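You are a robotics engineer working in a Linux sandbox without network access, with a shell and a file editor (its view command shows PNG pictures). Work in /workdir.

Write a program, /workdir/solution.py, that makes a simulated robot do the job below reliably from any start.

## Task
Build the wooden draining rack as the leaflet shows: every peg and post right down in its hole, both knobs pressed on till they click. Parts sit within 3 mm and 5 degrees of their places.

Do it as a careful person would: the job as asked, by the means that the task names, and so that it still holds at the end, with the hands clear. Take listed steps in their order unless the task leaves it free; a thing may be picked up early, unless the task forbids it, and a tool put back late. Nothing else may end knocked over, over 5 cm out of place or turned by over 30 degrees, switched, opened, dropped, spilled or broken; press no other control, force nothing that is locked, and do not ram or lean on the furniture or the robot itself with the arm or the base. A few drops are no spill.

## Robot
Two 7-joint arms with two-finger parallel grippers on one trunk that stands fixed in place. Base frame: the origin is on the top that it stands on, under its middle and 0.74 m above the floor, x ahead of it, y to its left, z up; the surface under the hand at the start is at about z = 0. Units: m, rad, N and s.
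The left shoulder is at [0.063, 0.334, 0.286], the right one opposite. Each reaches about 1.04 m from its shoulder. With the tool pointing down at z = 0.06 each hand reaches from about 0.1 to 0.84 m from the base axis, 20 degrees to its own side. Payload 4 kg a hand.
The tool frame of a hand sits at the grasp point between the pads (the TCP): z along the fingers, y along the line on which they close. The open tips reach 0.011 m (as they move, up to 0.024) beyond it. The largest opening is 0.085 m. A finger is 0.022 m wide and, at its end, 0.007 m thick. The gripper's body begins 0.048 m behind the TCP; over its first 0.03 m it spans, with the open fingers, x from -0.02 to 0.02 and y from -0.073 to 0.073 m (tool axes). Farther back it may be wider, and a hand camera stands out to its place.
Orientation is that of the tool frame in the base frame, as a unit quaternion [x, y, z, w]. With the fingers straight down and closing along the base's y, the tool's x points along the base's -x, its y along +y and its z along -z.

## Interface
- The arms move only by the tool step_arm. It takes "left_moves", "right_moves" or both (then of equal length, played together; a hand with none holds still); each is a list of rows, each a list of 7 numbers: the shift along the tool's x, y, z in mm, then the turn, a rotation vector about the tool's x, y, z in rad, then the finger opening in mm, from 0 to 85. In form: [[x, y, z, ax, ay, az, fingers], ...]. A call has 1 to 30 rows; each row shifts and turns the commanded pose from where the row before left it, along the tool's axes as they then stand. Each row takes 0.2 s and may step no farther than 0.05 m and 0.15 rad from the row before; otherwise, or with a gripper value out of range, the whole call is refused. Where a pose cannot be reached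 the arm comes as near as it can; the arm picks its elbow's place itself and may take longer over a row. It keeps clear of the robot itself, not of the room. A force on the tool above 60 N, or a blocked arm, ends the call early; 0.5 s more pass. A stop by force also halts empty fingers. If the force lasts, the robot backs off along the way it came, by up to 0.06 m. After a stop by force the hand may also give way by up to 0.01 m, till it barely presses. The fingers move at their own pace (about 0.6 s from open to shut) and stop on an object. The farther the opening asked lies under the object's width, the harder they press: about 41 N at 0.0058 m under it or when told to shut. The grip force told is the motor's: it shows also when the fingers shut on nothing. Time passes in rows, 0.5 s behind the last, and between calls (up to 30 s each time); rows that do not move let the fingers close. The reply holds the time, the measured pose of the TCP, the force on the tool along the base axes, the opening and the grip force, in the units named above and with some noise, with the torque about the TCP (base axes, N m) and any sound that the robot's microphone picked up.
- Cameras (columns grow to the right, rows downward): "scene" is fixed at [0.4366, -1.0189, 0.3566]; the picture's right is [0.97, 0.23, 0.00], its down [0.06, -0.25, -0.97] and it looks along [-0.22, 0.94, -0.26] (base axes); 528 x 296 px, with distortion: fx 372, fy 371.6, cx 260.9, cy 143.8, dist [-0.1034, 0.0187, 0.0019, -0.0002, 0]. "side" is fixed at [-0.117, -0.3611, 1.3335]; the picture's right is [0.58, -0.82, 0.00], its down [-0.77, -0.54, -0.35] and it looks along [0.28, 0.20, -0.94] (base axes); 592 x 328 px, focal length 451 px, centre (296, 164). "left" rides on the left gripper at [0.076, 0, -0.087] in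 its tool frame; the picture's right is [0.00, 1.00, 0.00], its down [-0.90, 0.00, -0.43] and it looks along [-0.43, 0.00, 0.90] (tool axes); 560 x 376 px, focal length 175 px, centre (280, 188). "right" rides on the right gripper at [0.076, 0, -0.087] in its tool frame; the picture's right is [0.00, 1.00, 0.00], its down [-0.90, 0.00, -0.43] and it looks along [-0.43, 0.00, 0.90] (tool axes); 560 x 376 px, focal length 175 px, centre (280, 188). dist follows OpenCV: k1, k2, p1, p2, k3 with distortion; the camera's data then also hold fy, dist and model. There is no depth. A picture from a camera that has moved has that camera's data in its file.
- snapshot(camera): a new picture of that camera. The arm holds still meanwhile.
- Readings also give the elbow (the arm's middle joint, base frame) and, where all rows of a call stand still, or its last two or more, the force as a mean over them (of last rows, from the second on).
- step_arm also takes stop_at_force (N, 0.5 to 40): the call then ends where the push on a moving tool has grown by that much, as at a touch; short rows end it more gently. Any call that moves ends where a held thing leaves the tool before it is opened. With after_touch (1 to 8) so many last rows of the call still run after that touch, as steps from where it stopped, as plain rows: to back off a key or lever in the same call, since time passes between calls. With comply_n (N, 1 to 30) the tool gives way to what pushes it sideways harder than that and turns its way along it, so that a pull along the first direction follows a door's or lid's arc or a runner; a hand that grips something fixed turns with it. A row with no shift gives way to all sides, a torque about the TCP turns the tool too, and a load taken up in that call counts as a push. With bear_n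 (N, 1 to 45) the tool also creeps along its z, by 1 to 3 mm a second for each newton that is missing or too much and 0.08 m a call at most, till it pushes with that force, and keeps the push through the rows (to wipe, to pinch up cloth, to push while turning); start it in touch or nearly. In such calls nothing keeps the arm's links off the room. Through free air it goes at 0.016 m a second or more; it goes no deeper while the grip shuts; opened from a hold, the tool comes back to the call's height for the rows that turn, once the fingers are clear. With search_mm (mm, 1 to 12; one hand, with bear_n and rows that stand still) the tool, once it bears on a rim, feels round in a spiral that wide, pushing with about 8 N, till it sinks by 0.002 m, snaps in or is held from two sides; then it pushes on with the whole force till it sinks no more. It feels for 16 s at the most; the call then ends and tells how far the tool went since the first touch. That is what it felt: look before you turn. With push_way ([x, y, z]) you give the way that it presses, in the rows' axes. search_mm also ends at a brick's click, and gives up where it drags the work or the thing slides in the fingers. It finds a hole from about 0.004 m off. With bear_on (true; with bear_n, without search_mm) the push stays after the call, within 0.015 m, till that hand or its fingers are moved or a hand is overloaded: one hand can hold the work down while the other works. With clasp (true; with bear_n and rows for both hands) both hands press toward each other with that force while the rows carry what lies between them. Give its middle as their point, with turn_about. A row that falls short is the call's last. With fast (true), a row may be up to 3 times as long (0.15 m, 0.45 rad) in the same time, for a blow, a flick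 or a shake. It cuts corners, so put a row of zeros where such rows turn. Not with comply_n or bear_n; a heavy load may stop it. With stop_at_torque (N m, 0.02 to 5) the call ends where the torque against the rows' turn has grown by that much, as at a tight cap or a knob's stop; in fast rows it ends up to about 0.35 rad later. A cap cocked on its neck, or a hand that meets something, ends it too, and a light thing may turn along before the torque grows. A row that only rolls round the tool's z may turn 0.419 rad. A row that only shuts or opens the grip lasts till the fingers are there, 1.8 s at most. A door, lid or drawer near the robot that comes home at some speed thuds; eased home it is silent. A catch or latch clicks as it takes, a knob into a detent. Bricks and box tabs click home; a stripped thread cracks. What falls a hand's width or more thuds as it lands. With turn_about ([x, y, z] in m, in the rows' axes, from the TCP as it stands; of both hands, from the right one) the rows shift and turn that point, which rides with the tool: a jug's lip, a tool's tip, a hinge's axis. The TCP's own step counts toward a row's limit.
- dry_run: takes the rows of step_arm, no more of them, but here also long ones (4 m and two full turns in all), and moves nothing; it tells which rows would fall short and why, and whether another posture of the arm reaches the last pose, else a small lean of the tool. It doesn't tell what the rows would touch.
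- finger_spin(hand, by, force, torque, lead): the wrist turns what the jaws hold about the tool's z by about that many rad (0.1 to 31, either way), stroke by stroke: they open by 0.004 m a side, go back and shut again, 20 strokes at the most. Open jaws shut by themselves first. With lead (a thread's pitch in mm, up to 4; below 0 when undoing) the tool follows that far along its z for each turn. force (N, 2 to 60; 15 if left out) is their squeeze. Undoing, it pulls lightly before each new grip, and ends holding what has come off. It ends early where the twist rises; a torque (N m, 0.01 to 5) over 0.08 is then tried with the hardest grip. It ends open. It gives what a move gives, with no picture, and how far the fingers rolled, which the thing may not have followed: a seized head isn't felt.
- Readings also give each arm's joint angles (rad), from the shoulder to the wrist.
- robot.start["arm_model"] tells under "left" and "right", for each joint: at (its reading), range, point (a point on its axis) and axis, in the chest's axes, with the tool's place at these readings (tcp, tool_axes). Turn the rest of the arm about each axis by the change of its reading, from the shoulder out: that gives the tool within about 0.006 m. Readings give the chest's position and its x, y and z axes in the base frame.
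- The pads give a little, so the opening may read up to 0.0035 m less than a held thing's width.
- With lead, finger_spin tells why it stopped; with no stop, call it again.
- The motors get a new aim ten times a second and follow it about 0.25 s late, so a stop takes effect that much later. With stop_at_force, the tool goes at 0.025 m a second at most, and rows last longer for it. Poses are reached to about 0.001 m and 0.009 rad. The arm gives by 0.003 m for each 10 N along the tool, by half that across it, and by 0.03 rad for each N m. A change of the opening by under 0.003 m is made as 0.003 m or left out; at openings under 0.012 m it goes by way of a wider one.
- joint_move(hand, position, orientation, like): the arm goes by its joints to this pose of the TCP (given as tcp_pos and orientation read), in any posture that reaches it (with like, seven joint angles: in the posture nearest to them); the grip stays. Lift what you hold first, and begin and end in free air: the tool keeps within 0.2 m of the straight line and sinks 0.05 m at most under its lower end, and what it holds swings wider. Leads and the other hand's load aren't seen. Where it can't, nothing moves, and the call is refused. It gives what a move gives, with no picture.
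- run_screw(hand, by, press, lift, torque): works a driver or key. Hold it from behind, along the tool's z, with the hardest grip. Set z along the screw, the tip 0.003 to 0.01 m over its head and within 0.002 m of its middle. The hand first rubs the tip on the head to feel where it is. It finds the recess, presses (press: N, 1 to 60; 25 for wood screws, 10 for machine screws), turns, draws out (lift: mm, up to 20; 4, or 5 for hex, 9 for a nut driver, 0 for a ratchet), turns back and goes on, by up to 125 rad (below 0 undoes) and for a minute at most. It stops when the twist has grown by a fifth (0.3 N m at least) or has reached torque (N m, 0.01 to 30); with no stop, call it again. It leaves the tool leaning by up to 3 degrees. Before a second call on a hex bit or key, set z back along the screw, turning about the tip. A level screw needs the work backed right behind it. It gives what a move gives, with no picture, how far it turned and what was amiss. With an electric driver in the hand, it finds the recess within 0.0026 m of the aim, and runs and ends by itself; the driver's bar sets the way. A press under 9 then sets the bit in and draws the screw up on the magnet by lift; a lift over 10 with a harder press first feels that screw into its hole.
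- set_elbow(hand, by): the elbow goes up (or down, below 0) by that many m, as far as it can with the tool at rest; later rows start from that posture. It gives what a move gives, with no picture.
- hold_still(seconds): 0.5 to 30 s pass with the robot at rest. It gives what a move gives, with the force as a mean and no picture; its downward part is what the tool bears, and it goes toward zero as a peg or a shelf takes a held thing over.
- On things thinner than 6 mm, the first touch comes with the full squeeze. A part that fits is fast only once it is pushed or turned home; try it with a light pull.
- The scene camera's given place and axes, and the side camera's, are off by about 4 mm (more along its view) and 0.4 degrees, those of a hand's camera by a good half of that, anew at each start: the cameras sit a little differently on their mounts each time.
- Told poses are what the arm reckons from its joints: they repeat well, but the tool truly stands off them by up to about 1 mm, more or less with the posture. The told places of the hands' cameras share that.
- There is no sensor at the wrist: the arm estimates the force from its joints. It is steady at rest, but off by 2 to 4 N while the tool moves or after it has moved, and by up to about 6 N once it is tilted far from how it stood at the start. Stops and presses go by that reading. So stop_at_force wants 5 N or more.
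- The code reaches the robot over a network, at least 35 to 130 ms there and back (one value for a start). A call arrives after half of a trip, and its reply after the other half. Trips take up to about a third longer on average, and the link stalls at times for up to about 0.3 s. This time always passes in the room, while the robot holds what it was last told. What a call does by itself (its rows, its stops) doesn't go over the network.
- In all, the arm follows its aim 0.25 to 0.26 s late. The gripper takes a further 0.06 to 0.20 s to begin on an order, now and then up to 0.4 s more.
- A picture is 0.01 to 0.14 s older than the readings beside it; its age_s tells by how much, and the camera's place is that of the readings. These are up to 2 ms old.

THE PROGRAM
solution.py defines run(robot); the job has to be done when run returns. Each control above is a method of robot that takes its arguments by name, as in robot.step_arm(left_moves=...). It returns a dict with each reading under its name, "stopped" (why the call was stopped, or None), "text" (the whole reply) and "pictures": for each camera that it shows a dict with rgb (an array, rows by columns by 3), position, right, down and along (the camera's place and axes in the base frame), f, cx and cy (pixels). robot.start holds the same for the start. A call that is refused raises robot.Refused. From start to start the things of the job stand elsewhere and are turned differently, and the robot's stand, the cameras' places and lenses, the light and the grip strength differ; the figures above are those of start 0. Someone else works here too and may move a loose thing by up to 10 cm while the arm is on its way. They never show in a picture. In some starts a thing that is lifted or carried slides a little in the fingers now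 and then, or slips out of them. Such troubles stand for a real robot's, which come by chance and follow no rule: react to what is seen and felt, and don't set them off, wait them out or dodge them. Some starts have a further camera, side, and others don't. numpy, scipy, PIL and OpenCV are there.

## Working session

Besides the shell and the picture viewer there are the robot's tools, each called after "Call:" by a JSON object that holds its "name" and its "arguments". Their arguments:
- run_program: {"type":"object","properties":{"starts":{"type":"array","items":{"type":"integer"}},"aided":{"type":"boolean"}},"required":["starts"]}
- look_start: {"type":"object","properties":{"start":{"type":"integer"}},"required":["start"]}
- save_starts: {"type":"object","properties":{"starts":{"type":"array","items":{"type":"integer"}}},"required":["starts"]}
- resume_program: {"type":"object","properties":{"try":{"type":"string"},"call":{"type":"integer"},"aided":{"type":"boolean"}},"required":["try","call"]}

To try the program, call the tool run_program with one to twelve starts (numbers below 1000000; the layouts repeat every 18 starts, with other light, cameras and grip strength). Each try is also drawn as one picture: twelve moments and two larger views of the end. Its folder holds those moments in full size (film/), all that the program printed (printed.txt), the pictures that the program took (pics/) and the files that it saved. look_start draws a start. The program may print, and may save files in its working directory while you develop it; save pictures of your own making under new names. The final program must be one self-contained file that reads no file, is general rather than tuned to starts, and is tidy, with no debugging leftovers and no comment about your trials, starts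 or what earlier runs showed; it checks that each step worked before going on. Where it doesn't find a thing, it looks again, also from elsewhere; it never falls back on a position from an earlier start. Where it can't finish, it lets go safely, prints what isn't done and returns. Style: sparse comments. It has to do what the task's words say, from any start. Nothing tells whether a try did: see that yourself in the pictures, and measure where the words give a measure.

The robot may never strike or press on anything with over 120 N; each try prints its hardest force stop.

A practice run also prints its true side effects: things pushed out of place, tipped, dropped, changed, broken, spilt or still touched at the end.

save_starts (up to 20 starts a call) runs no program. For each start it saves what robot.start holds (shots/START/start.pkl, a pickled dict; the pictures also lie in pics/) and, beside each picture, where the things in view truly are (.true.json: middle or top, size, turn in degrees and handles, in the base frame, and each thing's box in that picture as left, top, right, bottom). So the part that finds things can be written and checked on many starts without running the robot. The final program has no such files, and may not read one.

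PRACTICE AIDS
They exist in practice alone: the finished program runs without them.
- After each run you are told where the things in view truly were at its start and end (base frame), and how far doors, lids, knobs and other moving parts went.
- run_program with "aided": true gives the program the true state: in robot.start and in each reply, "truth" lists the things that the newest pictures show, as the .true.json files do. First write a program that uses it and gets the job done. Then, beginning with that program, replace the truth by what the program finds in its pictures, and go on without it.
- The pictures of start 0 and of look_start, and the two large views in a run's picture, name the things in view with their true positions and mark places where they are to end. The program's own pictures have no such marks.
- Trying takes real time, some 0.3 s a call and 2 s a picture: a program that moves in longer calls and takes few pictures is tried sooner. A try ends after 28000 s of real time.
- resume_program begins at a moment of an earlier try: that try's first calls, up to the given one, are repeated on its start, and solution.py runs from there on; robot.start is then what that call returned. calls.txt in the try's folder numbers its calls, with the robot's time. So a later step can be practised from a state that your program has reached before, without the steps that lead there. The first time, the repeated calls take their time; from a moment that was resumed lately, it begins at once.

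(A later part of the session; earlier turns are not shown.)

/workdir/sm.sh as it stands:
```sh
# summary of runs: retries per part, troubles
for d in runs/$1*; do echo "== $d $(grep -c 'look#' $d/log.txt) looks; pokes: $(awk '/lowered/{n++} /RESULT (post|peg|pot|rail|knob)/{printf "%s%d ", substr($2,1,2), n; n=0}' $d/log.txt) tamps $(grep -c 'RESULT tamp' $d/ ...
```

Call:
{"name": "run_program", "arguments": {"starts": [527,539,529,522,533,534]}}

```text
start 527: the program ran to its end; ended at 729 s after 497 calls; force stops 0; side effects: none; picture: runs/030_start527/film.png
truly, at the start (base frame, m): rack base middle [0.203, -0.006, 0.015], turned -90.0 degrees; plate peg middle [0.129, 0.218, 0.056], turned -96.0 degrees; plate peg middle [0.134, 0.263, 0.056], turned -96.0 degrees; plate peg middle [0.174, 0.213, 0.056], turned -96.0 degrees; plate peg middle [0.179, 0.258, 0.056], turned -96.0 degrees; plate peg middle [0.219, 0.208, 0.056], turned -96.0 degrees; plate peg middle [0.224, 0.253, 0.056], turned -96.0 degrees; plate peg middle [0.264, 0.204, 0.056], turned -96.0 degrees; plate peg middle [0.268, 0.249, 0.056], turned -96.0 degrees; rail post middle [0.308, 0.199, 0.089], turned -96.0 degrees; rail post middle [0.313, 0.244, 0.089], turned -96.0 degrees; cloth rail middle [0.368, -0.065, 0.007], turned 84.0 degrees; cutlery pot middle [0.019, -0.094, 0.048], turned 105.0 degrees; rail knob middle [0.237, -0.241, 0.013], turned 124.0 degrees; rail knob middle [0.017, -0.241, 0.013], turned -47.0 degrees; rack leaflet middle [0.537, 0.01, 0.133], turned -90.0 degrees
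truly, at the end (base frame, m): rack base middle [0.203, -0.006, 0.015], turned -90.0 degrees; plate peg middle [0.157, 0.029, 0.058], turned -156.0 degrees; plate peg middle [0.157, -0.011, 0.058], turned -134.0 degrees; plate peg middle [0.157, 0.109, 0.058], turned -122.0 degrees; plate peg middle [0.157, 0.069, 0.058], turned 167.0 degrees; plate peg middle [0.215, 0.029, 0.058], turned 125.0 degrees; plate peg middle [0.215, -0.011, 0.058], turned 103.0 degrees; plate peg middle [0.215, 0.109, 0.058], turned 82.0 degrees; plate peg middle [0.215, 0.069, 0.058], turned 92.0 degrees; rail post middle [0.255, 0.122, 0.091], turned -93.0 degrees; rail post middle [0.255, -0.134, 0.091], turned 123.0 degrees; cloth rail middle [0.255, -0.006, 0.152], turned 90.0 degrees; cutlery pot middle [0.182, -0.09, 0.058], turned -74.0 degrees; rail knob middle [0.255, -0.134, 0.172], turned 67.0 degrees; rail knob middle [0.255, 0.122, 0.172], turned -119.0 degrees; tap cartridge middle [0.258, -0.765, 0.034], turned -90.0 degrees
truly, parts that move: white pizza box lid flap turns from 90 (shut) to 0 (open) degrees: 0 at the start, 0 to 0 on the way, 0 at the end

start 539: the program ran to its end; ended at 757 s after 542 calls; force stops 0; side effects: none; picture: runs/030_start539/film.png
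truly, at the start (base frame, m): rack base middle [0.238, 0.025, 0.015], turned 122.0 degrees; plate peg middle [0.18, 0.233, 0.056], turned -90.0 degrees; plate peg middle [0.18, 0.278, 0.056], turned -90.0 degrees; plate peg middle [0.225, 0.232, 0.056], turned -90.0 degrees; plate peg middle [0.225, 0.277, 0.056], turned -90.0 degrees; plate peg middle [0.27, 0.232, 0.056], turned -90.0 degrees; plate peg middle [0.27, 0.277, 0.056], turned -90.0 degrees; plate peg middle [0.315, 0.232, 0.056], turned -90.0 degrees; plate peg middle [0.315, 0.277, 0.056], turned -90.0 degrees; rail post middle [0.36, 0.231, 0.089], turned -90.0 degrees; rail post middle [0.36, 0.276, 0.089], turned -90.0 degrees; cloth rail middle [0.422, 0.03, 0.007], turned 86.0 degrees; cutlery pot middle [0.448, -0.301, 0.048], turned 78.0 degrees; rail knob middle [0.355, -0.21, 0.013], turned -92.0 degrees; rail knob middle [0.265, -0.18, 0.013], turned -175.0 degrees; rack leaflet middle [0.605, 0.02, 0.133], turned -88.0 degrees
truly, at the end (base frame, m): rack base middle [0.238, 0.025, 0.015], turned 122.0 degrees; plate peg middle [0.295, 0.019, 0.058], turned 62.0 degrees; plate peg middle [0.274, 0.053, 0.058], turned -22.0 degrees; plate peg middle [0.337, -0.049, 0.058], turned -97.0 degrees; plate peg middle [0.316, -0.015, 0.058], turned 18.0 degrees; plate peg middle [0.246, -0.011, 0.058], turned -29.0 degrees; plate peg middle [0.225, 0.023, 0.058], turned -57.0 degrees; plate peg middle [0.288, -0.079, 0.058], turned 7.0 degrees; plate peg middle [0.267, -0.045, 0.058], turned -53.0 degrees; rail post middle [0.26, -0.111, 0.091], turned -52.0 degrees; rail post middle [0.126, 0.107, 0.091], turned -153.0 degrees; cloth rail middle [0.194, -0.003, 0.152], turned 121.0 degrees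; cutlery pot middle [0.21, 0.108, 0.058], turned 42.0 degrees; rail knob middle [0.126, 0.107, 0.172], turned -24.0 degrees; rail knob middle [0.26, -0.111, 0.172], turned 158.0 degrees; plinth ring middle [0.273, -0.765, 0.007], turned -90.0 degrees
truly, parts that move: white pizza box lid flap turns from 90 (shut) to 0 (open) degrees: 0 at the start, 0 to 0 on the way, 0 at the end
Looking again: the peg does not go into its hole

start 529: the program ran to its end; ended at 990 s after 642 calls; force stops 0; side effects: none; picture: runs/030_start529/film.png
truly, at the start (base frame, m): rack base middle [0.142, -0.168, 0.015], turned 8.0 degrees; plate peg middle [0.173, 0.084, 0.056], turned -129.0 degrees; plate peg middle [0.202, 0.119, 0.056], turned -129.0 degrees; plate peg middle [0.208, 0.056, 0.056], turned -129.0 degrees; plate peg middle [0.236, 0.091, 0.056], turned -129.0 degrees; plate peg middle [0.243, 0.028, 0.056], turned -129.0 degrees; plate peg middle [0.271, 0.063, 0.056], turned -129.0 degrees; plate peg middle [0.278, 0.0, 0.056], turned -129.0 degrees; plate peg middle [0.306, 0.035, 0.056], turned -129.0 degrees; rail post middle [0.313, -0.029, 0.089], turned -129.0 degrees; rail post middle [0.341, 0.006, 0.089], turned -129.0 degrees; cloth rail middle [0.392, -0.242, 0.007], turned -83.0 degrees; cutlery pot middle [0.291, -0.407, 0.048], turned 179.0 degrees; rail knob middle [0.163, -0.293, 0.013], turned -88.0 degrees; rail knob middle [0.073, -0.42, 0.013], turned -2.0 degrees; rack leaflet middle [0.548, -0.111, 0.133], turned -88.0 degrees
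truly, at the end (base frame, m): rack base middle [0.142, -0.168, 0.015], turned 8.0 degrees; plate peg middle [0.114, -0.219, 0.058], turned -63.0 degrees; plate peg middle [0.153, -0.213, 0.058], turned -155.0 degrees; plate peg middle [0.034, -0.229, 0.058], turned 0.0 degrees; plate peg middle [0.074, -0.224, 0.058], turned -106.0 degrees; plate peg middle [0.105, -0.161, 0.058], turned -156.0 degrees; plate peg middle [0.145, -0.156, 0.058], turned -161.0 degrees; plate peg middle [0.027, -0.171, 0.058], turned 14.0 degrees; plate peg middle [0.066, -0.166, 0.058], turned -169.0 degrees; rail post middle [0.008, -0.134, 0.091], turned -165.0 degrees; rail post middle [0.262, -0.1, 0.091], turned -144.0 degrees; cloth rail middle [0.135, -0.117, 0.152], turned -173.0 degrees; cutlery pot middle [0.229, -0.177, 0.058], turned 67.0 degrees; rail knob middle [0.008, -0.134, 0.172], turned -77.0 degrees; rail knob middle [0.262, -0.1, 0.172], turned 148.0 degrees; swivel spout middle [0.312, -0.54, 0.057], turned -180.0 degrees
truly, parts that move: white pizza box lid turns from 90 (shut) to 0 (open) degrees: 0 at the start, 0 to 0 on the way, 0 at the end; white pizza box lid flap turns from 90 (shut) to 0 (open) degrees: 0 at the start, 0 to 0 on the way, 0 at the end
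Not done (cannot find the peg). Still to do: peg, the last check.

start 522: the program ran to its end; ended at 843 s after 547 calls; force stops 0; side effects: none; picture: runs/030_start522/film.png
truly, at the start (base frame, m): rack base middle [0.276, -0.2, 0.015], turned -68.0 degrees; plate peg middle [0.143, 0.075, 0.056], turned -106.0 degrees; plate peg middle [0.155, 0.118, 0.056], turned -106.0 degrees; plate peg middle [0.186, 0.062, 0.056], turned -106.0 degrees; plate peg middle [0.198, 0.106, 0.056], turned -106.0 degrees; plate peg middle [0.23, 0.05, 0.056], turned -106.0 degrees; plate peg middle [0.242, 0.094, 0.056], turned -106.0 degrees; plate peg middle [0.273, 0.038, 0.056], turned -106.0 degrees; plate peg middle [0.285, 0.082, 0.056], turned -106.0 degrees; rail post middle [0.316, 0.026, 0.089], turned -106.0 degrees; rail post middle [0.328, 0.07, 0.089], turned -106.0 degrees; cloth rail middle [0.446, -0.182, 0.007], turned 85.0 degrees; cutlery pot middle [0.342, -0.429, 0.048], turned -92.0 degrees; rail knob middle [0.132, -0.431, 0.013], turned -11.0 degrees; rail knob middle [0.13, -0.506, 0.013], turned -84.0 degrees; rack leaflet middle [0.588, -0.193, 0.133], turned -91.0 degrees
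truly, at the end (base frame, m): rack base middle [0.276, -0.2, 0.015], turned -68.0 degrees; plate peg middle [0.22, -0.185, 0.058], turned -48.0 degrees; plate peg middle [0.235, -0.222, 0.058], turned -79.0 degrees; plate peg middle [0.191, -0.111, 0.058], turned 159.0 degrees; plate peg middle [0.205, -0.148, 0.058], turned -137.0 degrees; plate peg middle [0.275, -0.163, 0.058], turned 138.0 degrees; plate peg middle [0.289, -0.201, 0.058], turned 109.0 degrees; plate peg middle [0.244, -0.089, 0.058], turned 99.0 degrees; plate peg middle [0.259, -0.126, 0.058], turned 121.0 degrees; rail post middle [0.276, -0.062, 0.091], turned -106.0 degrees; rail post middle [0.373, -0.299, 0.091], turned -93.0 degrees; cloth rail middle [0.325, -0.181, 0.152], turned 112.0 degrees; cutlery pot middle [0.291, -0.286, 0.058], turned -165.0 degrees; rail knob middle [0.373, -0.299, 0.172], turned -13.0 degrees; rail knob middle [0.276, -0.062, 0.172], turned 42.0 degrees; swivel spout middle [0.362, -0.59, 0.057], turned -180.0 degrees
truly, parts that move: white pizza box lid flap turns from 90 (shut) to 0 (open) degrees: 0 at the start, 0 to 0 on the way, 0 at the end; white pizza box right lid wing turns from 90 (shut) to 0 (open) degrees: 0 at the start, 0 to 0 on the way, 0 at the end
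Looking again: the knob is not where it was

start 533: the program ran to its end; ended at 674 s after 457 calls; force stops 0; side effects: none; picture: runs/030_start533/film.png
truly, at the start (base frame, m): rack base middle [0.274, 0.01, 0.015], turned -53.0 degrees; plate peg middle [0.274, 0.295, 0.056], turned -113.0 degrees; plate peg middle [0.292, 0.336, 0.056], turned -113.0 degrees; plate peg middle [0.316, 0.277, 0.056], turned -113.0 degrees; plate peg middle [0.333, 0.319, 0.056], turned -113.0 degrees; plate peg middle [0.357, 0.26, 0.056], turned -113.0 degrees; plate peg middle [0.375, 0.301, 0.056], turned -113.0 degrees; plate peg middle [0.399, 0.242, 0.056], turned -113.0 degrees; plate peg middle [0.416, 0.284, 0.056], turned -113.0 degrees; rail post middle [0.44, 0.225, 0.089], turned -113.0 degrees; rail post middle [0.458, 0.267, 0.089], turned -113.0 degrees; cloth rail middle [0.467, -0.122, 0.007], turned -92.0 degrees; cutlery pot middle [0.298, -0.301, 0.048], turned -13.0 degrees; rail knob middle [0.292, -0.204, 0.013], turned -59.0 degrees; rail knob middle [0.08, -0.166, 0.013], turned 91.0 degrees; rack leaflet middle [0.617, 0.017, 0.133], turned -86.0 degrees
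truly, at the end (base frame, m): rack base middle [0.274, 0.009, 0.015], turned -53.0 degrees; plate peg middle [0.216, 0.009, 0.058], turned -115.0 degrees; plate peg middle [0.24, -0.022, 0.058], turned 171.0 degrees; plate peg middle [0.168, 0.073, 0.058], turned -157.0 degrees; plate peg middle [0.192, 0.041, 0.058], turned 172.0 degrees; plate peg middle [0.262, 0.044, 0.058], turned 156.0 degrees; plate peg middle [0.287, 0.012, 0.058], turned 117.0 degrees; plate peg middle [0.214, 0.108, 0.058], turned 178.0 degrees; plate peg middle [0.238, 0.076, 0.058], turned 118.0 degrees; rail post middle [0.238, 0.143, 0.091], turned -36.0 degrees; rail post middle [0.393, -0.061, 0.091], turned -151.0 degrees; cloth rail middle [0.316, 0.041, 0.152], turned -53.0 degrees; cutlery pot middle [0.31, -0.071, 0.058], turned 171.0 degrees; rail knob middle [0.393, -0.061, 0.172], turned 111.0 degrees; rail knob middle [0.238, 0.143, 0.172], turned 58.0 degrees; plinth ring middle [0.273, -0.765, 0.007], turned -90.0 degrees
truly, parts that move: white pizza box lid flap turns from 90 (shut) to 0 (open) degrees: 0 at the start, 0 to 0 on the way, 0 at the end

start 534: the program ran to its end; ended at 285 s after 151 calls; force stops 0; side effects: none; picture: runs/030_start534/film.png
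truly, at the start (base frame, m): rack base middle [0.246, 0.111, 0.015], turned 87.0 degrees; plate peg middle [0.179, 0.361, 0.056], turned -95.0 degrees; plate peg middle [0.183, 0.406, 0.056], turned -95.0 degrees; plate peg middle [0.224, 0.357, 0.056], turned -95.0 degrees; plate peg middle [0.228, 0.402, 0.056], turned -95.0 degrees; plate peg middle [0.269, 0.354, 0.056], turned -95.0 degrees; plate peg middle [0.273, 0.398, 0.056], turned -95.0 degrees; plate peg middle [0.314, 0.35, 0.056], turned -95.0 degrees; plate peg middle [0.318, 0.395, 0.056], turned -95.0 degrees; rail post middle [0.359, 0.346, 0.089], turned -95.0 degrees; rail post middle [0.363, 0.391, 0.089], turned -95.0 degrees; cloth rail middle [0.388, 0.155, 0.007], turned -91.0 degrees; cutlery pot middle [0.113, -0.102, 0.048], turned 137.0 degrees; rail knob middle [0.36, -0.135, 0.013], turned 40.0 degrees; rail knob middle [0.268, -0.204, 0.013], turned -104.0 degrees; rack leaflet middle [0.591, 0.18, 0.133], turned -91.0 degrees
truly, at the end (base frame, m): rack base middle [0.246, 0.111, 0.015], turned 87.0 degrees; plate peg middle [0.179, 0.361, 0.056], turned -95.0 degrees; plate peg middle [0.183, 0.406, 0.056], turned -95.0 degrees; plate peg middle [0.224, 0.357, 0.056], turned -95.0 degrees; plate peg middle [0.228, 0.402, 0.056], turned -95.0 degrees; plate peg middle [0.269, 0.354, 0.056], turned -95.0 degrees; plate peg middle [0.273, 0.398, 0.056], turned -95.0 degrees; plate peg middle [0.314, 0.35, 0.056], turned -95.0 degrees; plate peg middle [0.318, 0.395, 0.056], turned -95.0 degrees; rail post middle [0.188, -0.015, 0.091], turned -53.0 degrees; rail post middle [0.2, 0.241, 0.091], turned 90.0 degrees; cloth rail middle [0.195, 0.114, 0.152], turned -93.0 degrees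; cutlery pot middle [0.113, -0.102, 0.048], turned 137.0 degrees; rail knob middle [0.36, -0.135, 0.013], turned 40.0 degrees; rail knob middle [0.268, -0.204, 0.013], turned -104.0 degrees; plinth ring middle [0.273, -0.665, 0.007], turned -90.0 degrees
Not done (no hand gets at the knob). Still to do: knob, knob, peg, peg, peg, peg, peg, peg, peg, peg, pot, the last check.
```

```bash
cd /workdir; sh sm.sh 030; grep -n -A200 "RESULT rail" runs/030_start534/log.txt | cut -c1-230 | head -120
```

```text
== runs/030_start522 117 looks; pokes: po1 po1 ra1 kn1 kn1 pe1 pe1 pe1 pe1 pe1 pe1 pe1 pe1 po1  tamps 0 swings 0 maxcost 48.760 the knob is not where it was;
== runs/030_start527 103 looks; pokes: po1 po1 ra1 kn1 kn1 pe1 pe1 pe1 pe1 pe1 pe1 pe1 pe2 po1  tamps 0 swings 0 maxcost 54.882 
== runs/030_start529 129 looks; pokes: po1 po1 ra1 kn1 kn1 pe1 pe1 pe1 pe1 pe1 pe1 pe1 pe1 po2  tamps 0 swings 0 maxcost 55.578 
== runs/030_start533 100 looks; pokes: po2 po1 ra1 kn1 kn1 pe1 pe1 pe1 pe1 pe1 pe1 pe1 pe1 po1  tamps 0 swings 0 maxcost 47.346 
== runs/030_start534 31 looks; pokes: po1 po1 ra1  tamps 0 swings 0 maxcost 1.942 
== runs/030_start539 121 looks; pokes: po1 po1 ra1 kn1 kn1 pe1 pe1 pe1 pe1 pe1 pe1 pe9 pe1 po1  tamps 0 swings 0 maxcost 44.690 the peg does not go into its hole;
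202:RESULT rail [0.690 2.536 -0.243]
203-      r t268 2 [196.1 121.5 173.9] 1.527 -0.309 F0,0,1 e675/5 g38.1    
204-      r t269 1 [195.9 120.3 198.4] 1.520 -0.305 F-0,0,-2 e681/4 g38.1    
205-    look#31 r
206-   sight base [-0.335 0.255 -0.078] 1.000
207-   dry right 19 every row is in reach
208-      r t278 15 [404.5 -58.9 400.0] 0.857 -0.224 F1,0,0 e702/1 g38.1    
209-      r t282 14 [433.1 -434.3 399.5] -0.166 -0.122 F1,-1,-2 e705/0 g38.1    
210-      r t285 14 [179.0 -639.1 399.5] -1.201 -0.001 F1,0,-2 e706/0 g38.1    
```

View /workdir/runs/030_start534/film.png

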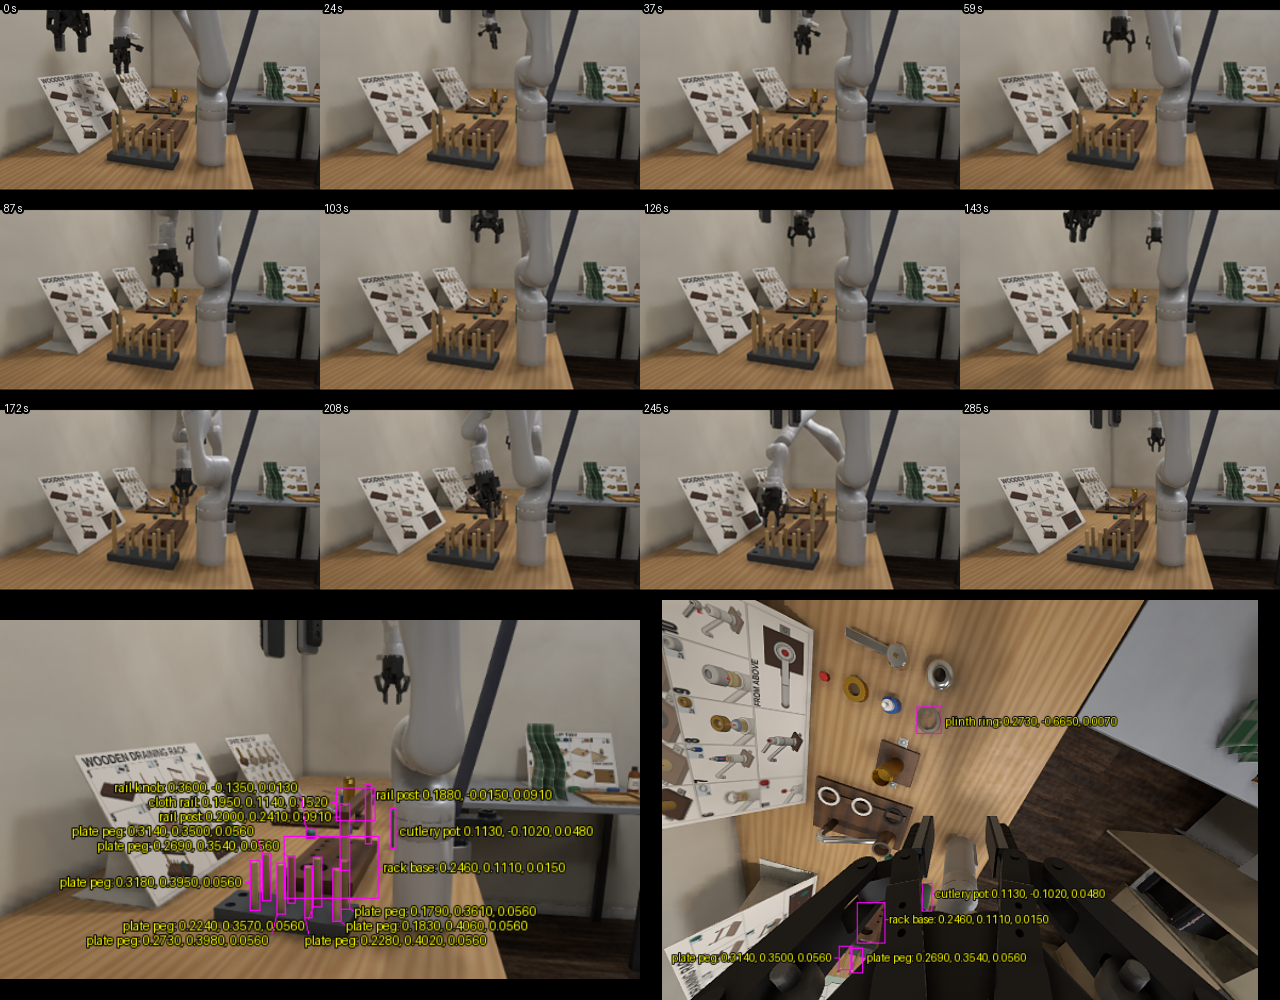

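```bash
cd /workdir; grep -v "^      [lr] t\|dry " runs/030_start534/log.txt | cut -c1-200 | head -70; cat src/d_bench.py
```

```text
    look#1 r
    look#2 r
    look#3 r
    look#4 r
    look#5 l
    look#6 l
    look#7 l
    look#8 l
   find base 0.842 [0.245 0.110 1.524] 0.948
   find base 0.842 [0.248 0.105 -1.616] 0.286
   find base 0.603 [0.246 0.068 1.521] 0.501
   find base 0.603 [0.223 0.080 -1.647] 0.246
   find base 0.579 [0.250 0.148 1.520] 0.554
   find base 0.579 [0.249 0.177 -1.596] 0.283
   face (-90.307 46.407)
   find holder 0.538 [0.270 0.374 -0.085] 0.981
   face (2.794 -91.937)
   find holder 0.348 [0.332 0.375 3.058] 0.513
   face (-83.351 20.136)
   find holder 0.328 [0.196 0.385 -0.085] 0.576
   find rail 0.830 [0.386 0.158 1.547] 0.943
   find rail 0.672 [0.387 0.177 1.548] 0.615
   find rail 0.670 [0.386 0.115 1.547] 0.528
   find pot 0.281 [0.115 -0.104 -0.000] 0.836
   find knob 0.774 [0.523 0.043 -0.000] 1.000
   find knob 0.770 [0.357 -0.136 -0.000] 1.000
   find knob 0.741 [0.268 -0.203 0.000] 1.000
   find knob 0.770 [0.357 -0.136 -0.000] 1.000
   find knob 0.741 [0.268 -0.203 0.000] 1.000
   find knob 0.557 [0.354 -0.658 -0.000] 0.577
    look#9 l
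    look#10 l
    look#11 l
cal left 3 [-2.9 2.6 2.1 2.5 -4.2 -0.6] [0.246 0.111 1.521]
    look#12 r
    look#13 r
    look#14 r
cal right 3 [-1.4 2.3 -6.4 0.5 5.5 -0.1] [0.247 0.111 1.520]
   stayed base [-1.998 -0.182 2.483] 0.945
   stayed holder [1.161 2.860 2.204] 1.000
   stayed rail [2.495 -1.667 1.510] 0.942
   stayed pot [-0.239 2.165 0.000] 0.815
   stayed knob [3.210 0.983 -0.000] 1.000
   stayed knob [2.905 0.826 0.000] 1.000
plan post 1.700 left 0.034 [0.359 0.347 0.130 -1.944 0.150] [0.188 -0.015 0.132 -1.216 0.150]
    look#15 l
   sight holder [-0.363 -0.741 0.791] 1.000
    look#16 l
   sight holder [0.157 0.485 -1.712] 1.000
    look#17 l
   sight base [0.852 -0.656 -1.904] 1.000
    look#18 l
   sight base [0.243 0.423 0.571] 1.000
   gauge [0.463 0.554 0.000] 0.721
    look#19 l
   gauge [-0.191 -0.274 0.000] 1.000
   lowered (0 0) [0.384 -1.081 0.001]
RESULT post [0.803 -2.759 -0.704]
    look#20 l
   sight base [0.043 0.145 -0.284] 1.000
plan post 1.003 left 0.034 [0.361 0.392 0.130 2.500 0.300] [0.202 0.241 0.132 -0.561 0.300]
    look#21 l
   sight holder [-0.051 -0.295 -0.488] 1.000
    look#22 l
   sight holder [0.307 -0.174 0.208] 1.000
    look#23 l
   sight base [-1.064 -0.511 1.320] 0.934
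    look#24 l
   sight base [-0.050 0.029 -0.066] 0.941
   gauge [2.2 -5.7 0.0] 0.246


# ---------------------------------------------------------------- knowing where things are

LOOKS = {BOARD: ('wood', [0.028]), BAR: ('wood', [0.012]), BLOCK: ('slate', [0.02]),
         KNOB: ('teal', [0.013]), POT: ('teal', [0.015, 0.08])}


def pixel_move(view, point, shift):
    """The level move of a point that shifts it so in the picture."""
    return view.back(view.project(point) + shift, point[2]) - point


def trace(view, part, reach, low=-1.0, high=1.0):
    """How far a round part's outline between two of its heights lies from where it is thought to be."""
    uv, normal, points = (np.vstack(x) for x in zip(*[outline(view, s) for s in part.solids()]))
    height = (points - part.origin) @ part.axes[:, 2]
    keep = (height >= low) & (height <= high)
    if keep.sum() < 6:
        return np.zeros(3), 0.0
    if part.kind is KNOB or (part.kind is POT and high > 0.05):
        image, contrast = -view.red, 0.1
    else:
        image = view.jade if part.kind is POT else view.gold
        inside = np.percentile(view.pick(image, uv[keep] - 3 * normal[keep]), 70)
        contrast = 0.15 * max(inside, 0.1)
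    middle = points[keep].mean(0)
    pixels = max(reach * view.f / norm(middle - view.pos), 2.0)
    shift, agree = match(view, image, uv[keep], normal[keep], pixels, contrast)
    return pixel_move(view, middle, shift), agree


class Bench:
    """The parts, and the heights of whatever else stands on the table."""

    def __init__(self, arms):
        self.base, self.holder, self.rail, self.pot = Part(BOARD), Part(BLOCK), Part(BAR), Part(POT)
        self.knobs = [Part(KNOB), Part(KNOB)]
        self.rods = [Part(POST, (*uv, SOCKET_FLOOR)) for uv in SOCKETS[:2]]
        self.rods += [Part(PEG, (*uv, SOCKET_FLOOR)) for uv in SOCKETS[2:]]
        self.holder.riders = list(self.rods)
        self.parts = [self.base, self.holder, self.rail, self.pot, *self.knobs, *self.rods]
        for part in (self.holder, self.pot):
            part.put((-1.0, 0.0, 0.0))
        self.trunk = [Part(MAST)] + [Part(COLUMN, lift(arm.shoulder, 0.0)) for arm in arms]
        self.clutter = np.full(FINE.shape, 0.28, np.float32)
        self.table, self.wall = np.zeros(COARSE.shape, bool), np.inf
        self.confirmed, self.first_views = [], []

    def others(self, *skip):
        return [p for p in self.parts if p not in skip]

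    def heights(self, *skip):
        """The heights of all but these parts: as they are likely to be, and at worst."""
        known = FINE.paint([s for p in self.trunk + self.others(*skip) for s in p.solids()])
        known[FINE.xy[..., 0] >= self.wall] = 1.0
        inward = cv2.distanceTransform(np.uint8(self.clutter > 0), cv2.DIST_L2, 5) * FINE.cell
        return np.maximum(known, np.minimum(self.clutter, 0.02 + 1.7 * inward)), np.maximum(known, self.clutter)

    def relief(self, *skip):
        return Relief(*self.heights(*skip))

    def nooks(self, part, level):
        """The relief for work close above a level, and under the rail."""
        roof = self.rail if self.rail in self.base.riders else None
        return Relief(*(h * (h > level + 0.001) for h in self.heights(part, roof)), roof)

    def room(self, part, level):
        """For each place, how far it is from the table's edge and from anything higher than the level."""
        free = (self.heights(part)[1] <= level + 0.001) & self.table[FINE_IN_COARSE]
        return cv2.distanceTransform(np.uint8(free), cv2.DIST_L2, 5) * FINE.cell

    def free_spots(self, part):
        room = np.minimum(self.room(part, 0.0), 0.09) - 0.03 * norm(FINE.xy - part.middle[:2])
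        room[(FINE.xy[..., 0] < 0.12) | (FINE.xy[..., 0] > self.wall - 0.17) | (abs(FINE.xy[..., 1]) > 0.55)] = -1
        spots = []
        while len(spots) < 30 and room.max() > 0.025:
            spots.append((room.max(), FINE.xy[np.unravel_index(room.argmax(), room.shape)]))
            room[norm(FINE.xy - spots[-1][1]) < 0.06] = -1
        return spots

    def ground(self, holes=True):
        """The heights of the faces that a part may fall on."""
        heights = COARSE.paint(self.base.solids() + self.holder.solids())
        for stand, bores, floor in ((self.base, BORES, HOLE_FLOOR), (self.holder, SOCKET_BORES, SOCKET_FLOOR)) * holes:
            for u, v, r in bores:
                heights[norm(COARSE.xy - place(stand.pose, (u, v))) < r] = floor
        return heights

    def level(self, point):
        height = float(self.ground(False)[COARSE.index(point)])
        return height * (height < point[2])

    def astray(self):
        """The loose parts that don't stand upright on the table."""
        return [p for p in self.others(*self.base.riders, *self.holder.riders) if p.lean > 0.05 or p.origin[2] > 0.004]

    def clear_view(self, view, part):
        """The view without the things that may hide the part."""
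        return view.without([p for p in self.others(part) if p.top > min(part.top, 0.04) + 1e-6])

    def refit(self, view, part, reach):
        """A standing part's pose as the view shows it, and the share of its edges that agree."""
        view = self.clear_view(view, part)
        if part.kind not in SHAPES:
            move, agree = trace(view, part, 1.5 * reach)
            return part.pose + move, agree
        pose, agree = SHAPES[part.kind].fit(view, part.pose, 0, 0)
        if agree < 0.85:
            wider = SHAPES[part.kind].fit(view, part.pose, reach, 6 * reach)
            pose, agree = wider if wider[1] > max(agree + 0.1, 0.6) else (pose, agree)
        return pose, agree

    def locate(self, views, part, reach):
        """The same, from the two best of the nearest views."""
        fits = [self.refit(v, part, reach) for v in self.nearest(views, lift(part.origin, part.top))[:4]]
        poses, agree = zip(*sorted(fits + [(part.pose, 0.0)], key=lambda fit: -fit[1])[:2])
        return np.average(poses, 0, np.array(agree) ** 4 + 1e-9), np.mean(agree)

    def sight(self, view, part):
        """Corrects a standing part's place from one view, and tells whether it is there."""
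        pose, agree = self.refit(view, part, 0.006)
        note('   sight', part.kind.name, (pose - part.pose) * 1000, agree)
        if agree > 0.5:
            part.put(pose)
        return agree > (0.15 if part in self.confirmed else 0.4)

    def nearest(self, views, point):
        return sorted(views, key=lambda v: norm(v.pos - point) - v.sees(point))

    def area(self, part):
        return self.table & (norm(COARSE.xy - part.origin[:2]) < part.range)

    def stayed(self, views, part):
        """Tells whether the part is still where it was, and if so corrects its place."""
        if part.range > 0.2:
            return False
        pose, agree = self.locate(views, part, 0.005)
        note('   stayed', part.kind.name, (pose - part.pose) * 1000, agree)
        if agree > 0.65:
            part.put(pose)
        return agree > 0.65

    def find(self, views, part, known):
        """Searches for a standing part by its colour and edges, and tells whether it found it."""
        kind, views = part.kind, [v.without(known, 3) for v in views]
        layer, heights = LOOKS[kind]
        image = np.min([COARSE.mosaic(views, layer, z) for z in heights], 0) * self.table
        size = np.ptp(kind.solids[0], axis=0) if kind in SHAPES else (kind.width,)
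        former, best = part.pose, (0.0, part.pose)
        for score, pose in COARSE.spots(image, size, 3, self.area(part)):
            pose[2] = former[2] + wrap(2 * (pose[2] - former[2])) / 2
            for flip in [0, np.pi][:(score > 0.15) * (1 + (kind is BOARD))]:
                part.put(pose + [0, 0, flip])
                if kind in SHAPES:
                    part.put(SHAPES[kind].search(self.nearest(views, part.origin)[:3], part.pose, 0.018, 0.07))
                else:
                    part.put(self.locate(views, part, 0.27 * kind.width)[0])
                if kind is BLOCK:
                    self.face_holder(views)
                fitted, agree = self.locate(views, part, 0.005)
                note('   find', kind.name, score, fitted, agree)
                if agree + score > best[0] and agree > 0.45:
                    best = (agree + score, fitted)
        part.put(best[1])
        return best[0] > 0.8

    def remember(self, views):
        """Keeps these views without the parts, so that nothing else in them is later taken for one."""
        self.first_views = [v.without(self.parts, 4) for v in views]

    def hunt(self, views, kind, known, centre, reach, seats):
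        """The places where a part of this kind may lie anyhow, or sit at one of the seats, as scores and poses."""
        clues = [Clues(v, kind, self.base, self.holder, known + self.trunk) for v in views]
        taken = np.maximum(cv2.erode(self.clutter, FINE.disc(0.02)), FINE.paint([p.solids()[0] for p in self.trunk]))
        area = self.table & (taken[COARSE_IN_FINE] == 0) & (norm(COARSE.xy - centre[:2]) < reach)
        props = self.relief(*self.others(self.base, self.holder, *known)).maps[0.014][COARSE_IN_FINE]
        starts = guesses(clues, kind, self.ground(), props, area)
        starts += [(np.r_[seat + kind.middle, self.base.pose[2], 0, 0], True) for seat in seats
                   if norm((seat - centre)[:2]) < reach]
        before = [Clues(v, kind, self.base, self.holder, self.trunk) for v in self.first_views]
        fits = [(score - 1.5 * max(backing(closest(before, pose[:3], 3), kind, pose), 0), pose)
                for score, pose in (polish(clues, kind, *start) for start in starts)]
        leads = []
        for score, pose in sorted(fits, key=lambda lead: -lead[0]):
            if all(norm(pose[:3] - other[:3]) > 0.04 for _, other in leads):
                leads.append((score, settle(kind, pose)))
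        note('   hunt', kind.name, len(views), [(f[0], f[1][:3], f[1][3:5]) for f in leads[:3]])
        return leads

    def shows(self, views, part):
        """Tells whether the views bear out the part's pose, or at least don't speak against it."""
        clues = [Clues(v, part.kind, self.base, self.holder, self.others(part, self.base, self.holder)) for v in views]
        support = [c.support(part.kind, part.origin, part.axes) * c.pixel(part.middle) for c in clues]
        note('   shows', part.kind.name, np.array(support) / (part.kind.width * part.kind.length))
        return np.mean(support) > -0.02 * part.kind.width * part.kind.length

    def face_holder(self, views):
        """Turns the holder so that the posts are at the end where tall edges show."""
        scores, posts = [], [p for p in self.holder.riders if p.kind is POST]
        for _ in range(2):
            self.holder.put(self.holder.pose + [0, 0, np.pi])
            total = 0.0
            for view, post in itertools.product(views, posts):
                uv, normal, points = outline(view, post.solids()[0])
                keep = (points[:, 2] > 0.11) & view.sees(points)
                image = np.log(view.grey + 10)
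                rises = [view.rises(s * image, uv[keep], normal[keep], 2.0)[1] for s in (-1, 1)]
                total += step(np.maximum(*rises), 0.02, 0.08).sum() - 0.4 * keep.sum()
            scores.append(total)
        note('   face', scores)
        if scores[0] > scores[1]:
            self.holder.put(self.holder.pose + [0, 0, np.pi])

    def find_table(self, views):
        bare = cv2.morphologyEx(np.uint8(COARSE.mosaic(views, 'table', 0.0) > 0.5), cv2.MORPH_OPEN, COARSE.disc(0.008))
        labels, _ = ndimage.label(bare)
        sizes = np.bincount(labels.flat) * (np.arange(labels.max() + 1) > 0)
        cells = np.argwhere(sizes[labels] > 0.2 * sizes.max())[:, ::-1].astype(np.int32)
        self.table = cv2.fillConvexPoly(np.zeros_like(bare), cv2.convexHull(cells), 1) > 0
        self.wall = COARSE.xy[self.table][:, 0].max()

    def find_all(self, views, skip):
        """Finds the parts that stand on the table, and returns those that it misses."""
        if not self.table.any():
            self.find_table(views)
        loose = [p for p in (self.base, self.holder, self.rail, self.pot, *self.knobs)
                 if p not in self.base.riders + skip]
        self.confirmed = [p for p in loose if self.stayed(views, p)]
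        known, missed = self.confirmed + self.base.riders * (self.base in self.confirmed), []
        for part in loose:
            if part in known:
                continue
            if self.find(views, part, known):
                known += [part, *part.riders]
                part.range = 0.16
            else:
                missed.append(part)
        return missed

    def map_clutter(self, views):
        """Whatever hides the table and is no part counts as high as no view sees the table through it."""
        def bare(xy, z):
            points = lift(xy, z)
            seen = np.array([v.sees(points) for v in views])
            return (seen & np.array([v.sample(v.table, points) > 0.6 for v in views])).sum(0), seen.sum(0)
        parts = cv2.dilate(COARSE.paint([s for p in self.parts for s in p.solids()]), COARSE.disc(0.012)) > 0
        free, seen = bare(COARSE.xy, 0.0)
        covered = (free <= 0.25 * seen) & ~parts & (COARSE.xy[..., 0] > 0.12)
        covered = cv2.morphologyEx(np.uint8(covered), cv2.MORPH_OPEN, COARSE.disc(0.012)) > 0
        heights = np.zeros(COARSE.shape, np.float32)
        for z in np.arange(0.04, 0.29, 0.02):
            heights[covered] = z
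            free, seen = bare(COARSE.xy[covered], z)
            covered[covered] = free <= (seen > 3)
        heights = np.where(heights > 0, cv2.morphologyEx(heights, cv2.MORPH_CLOSE, COARSE.disc(0.024)), 0)
        self.clutter = heights[FINE_IN_COARSE]
```

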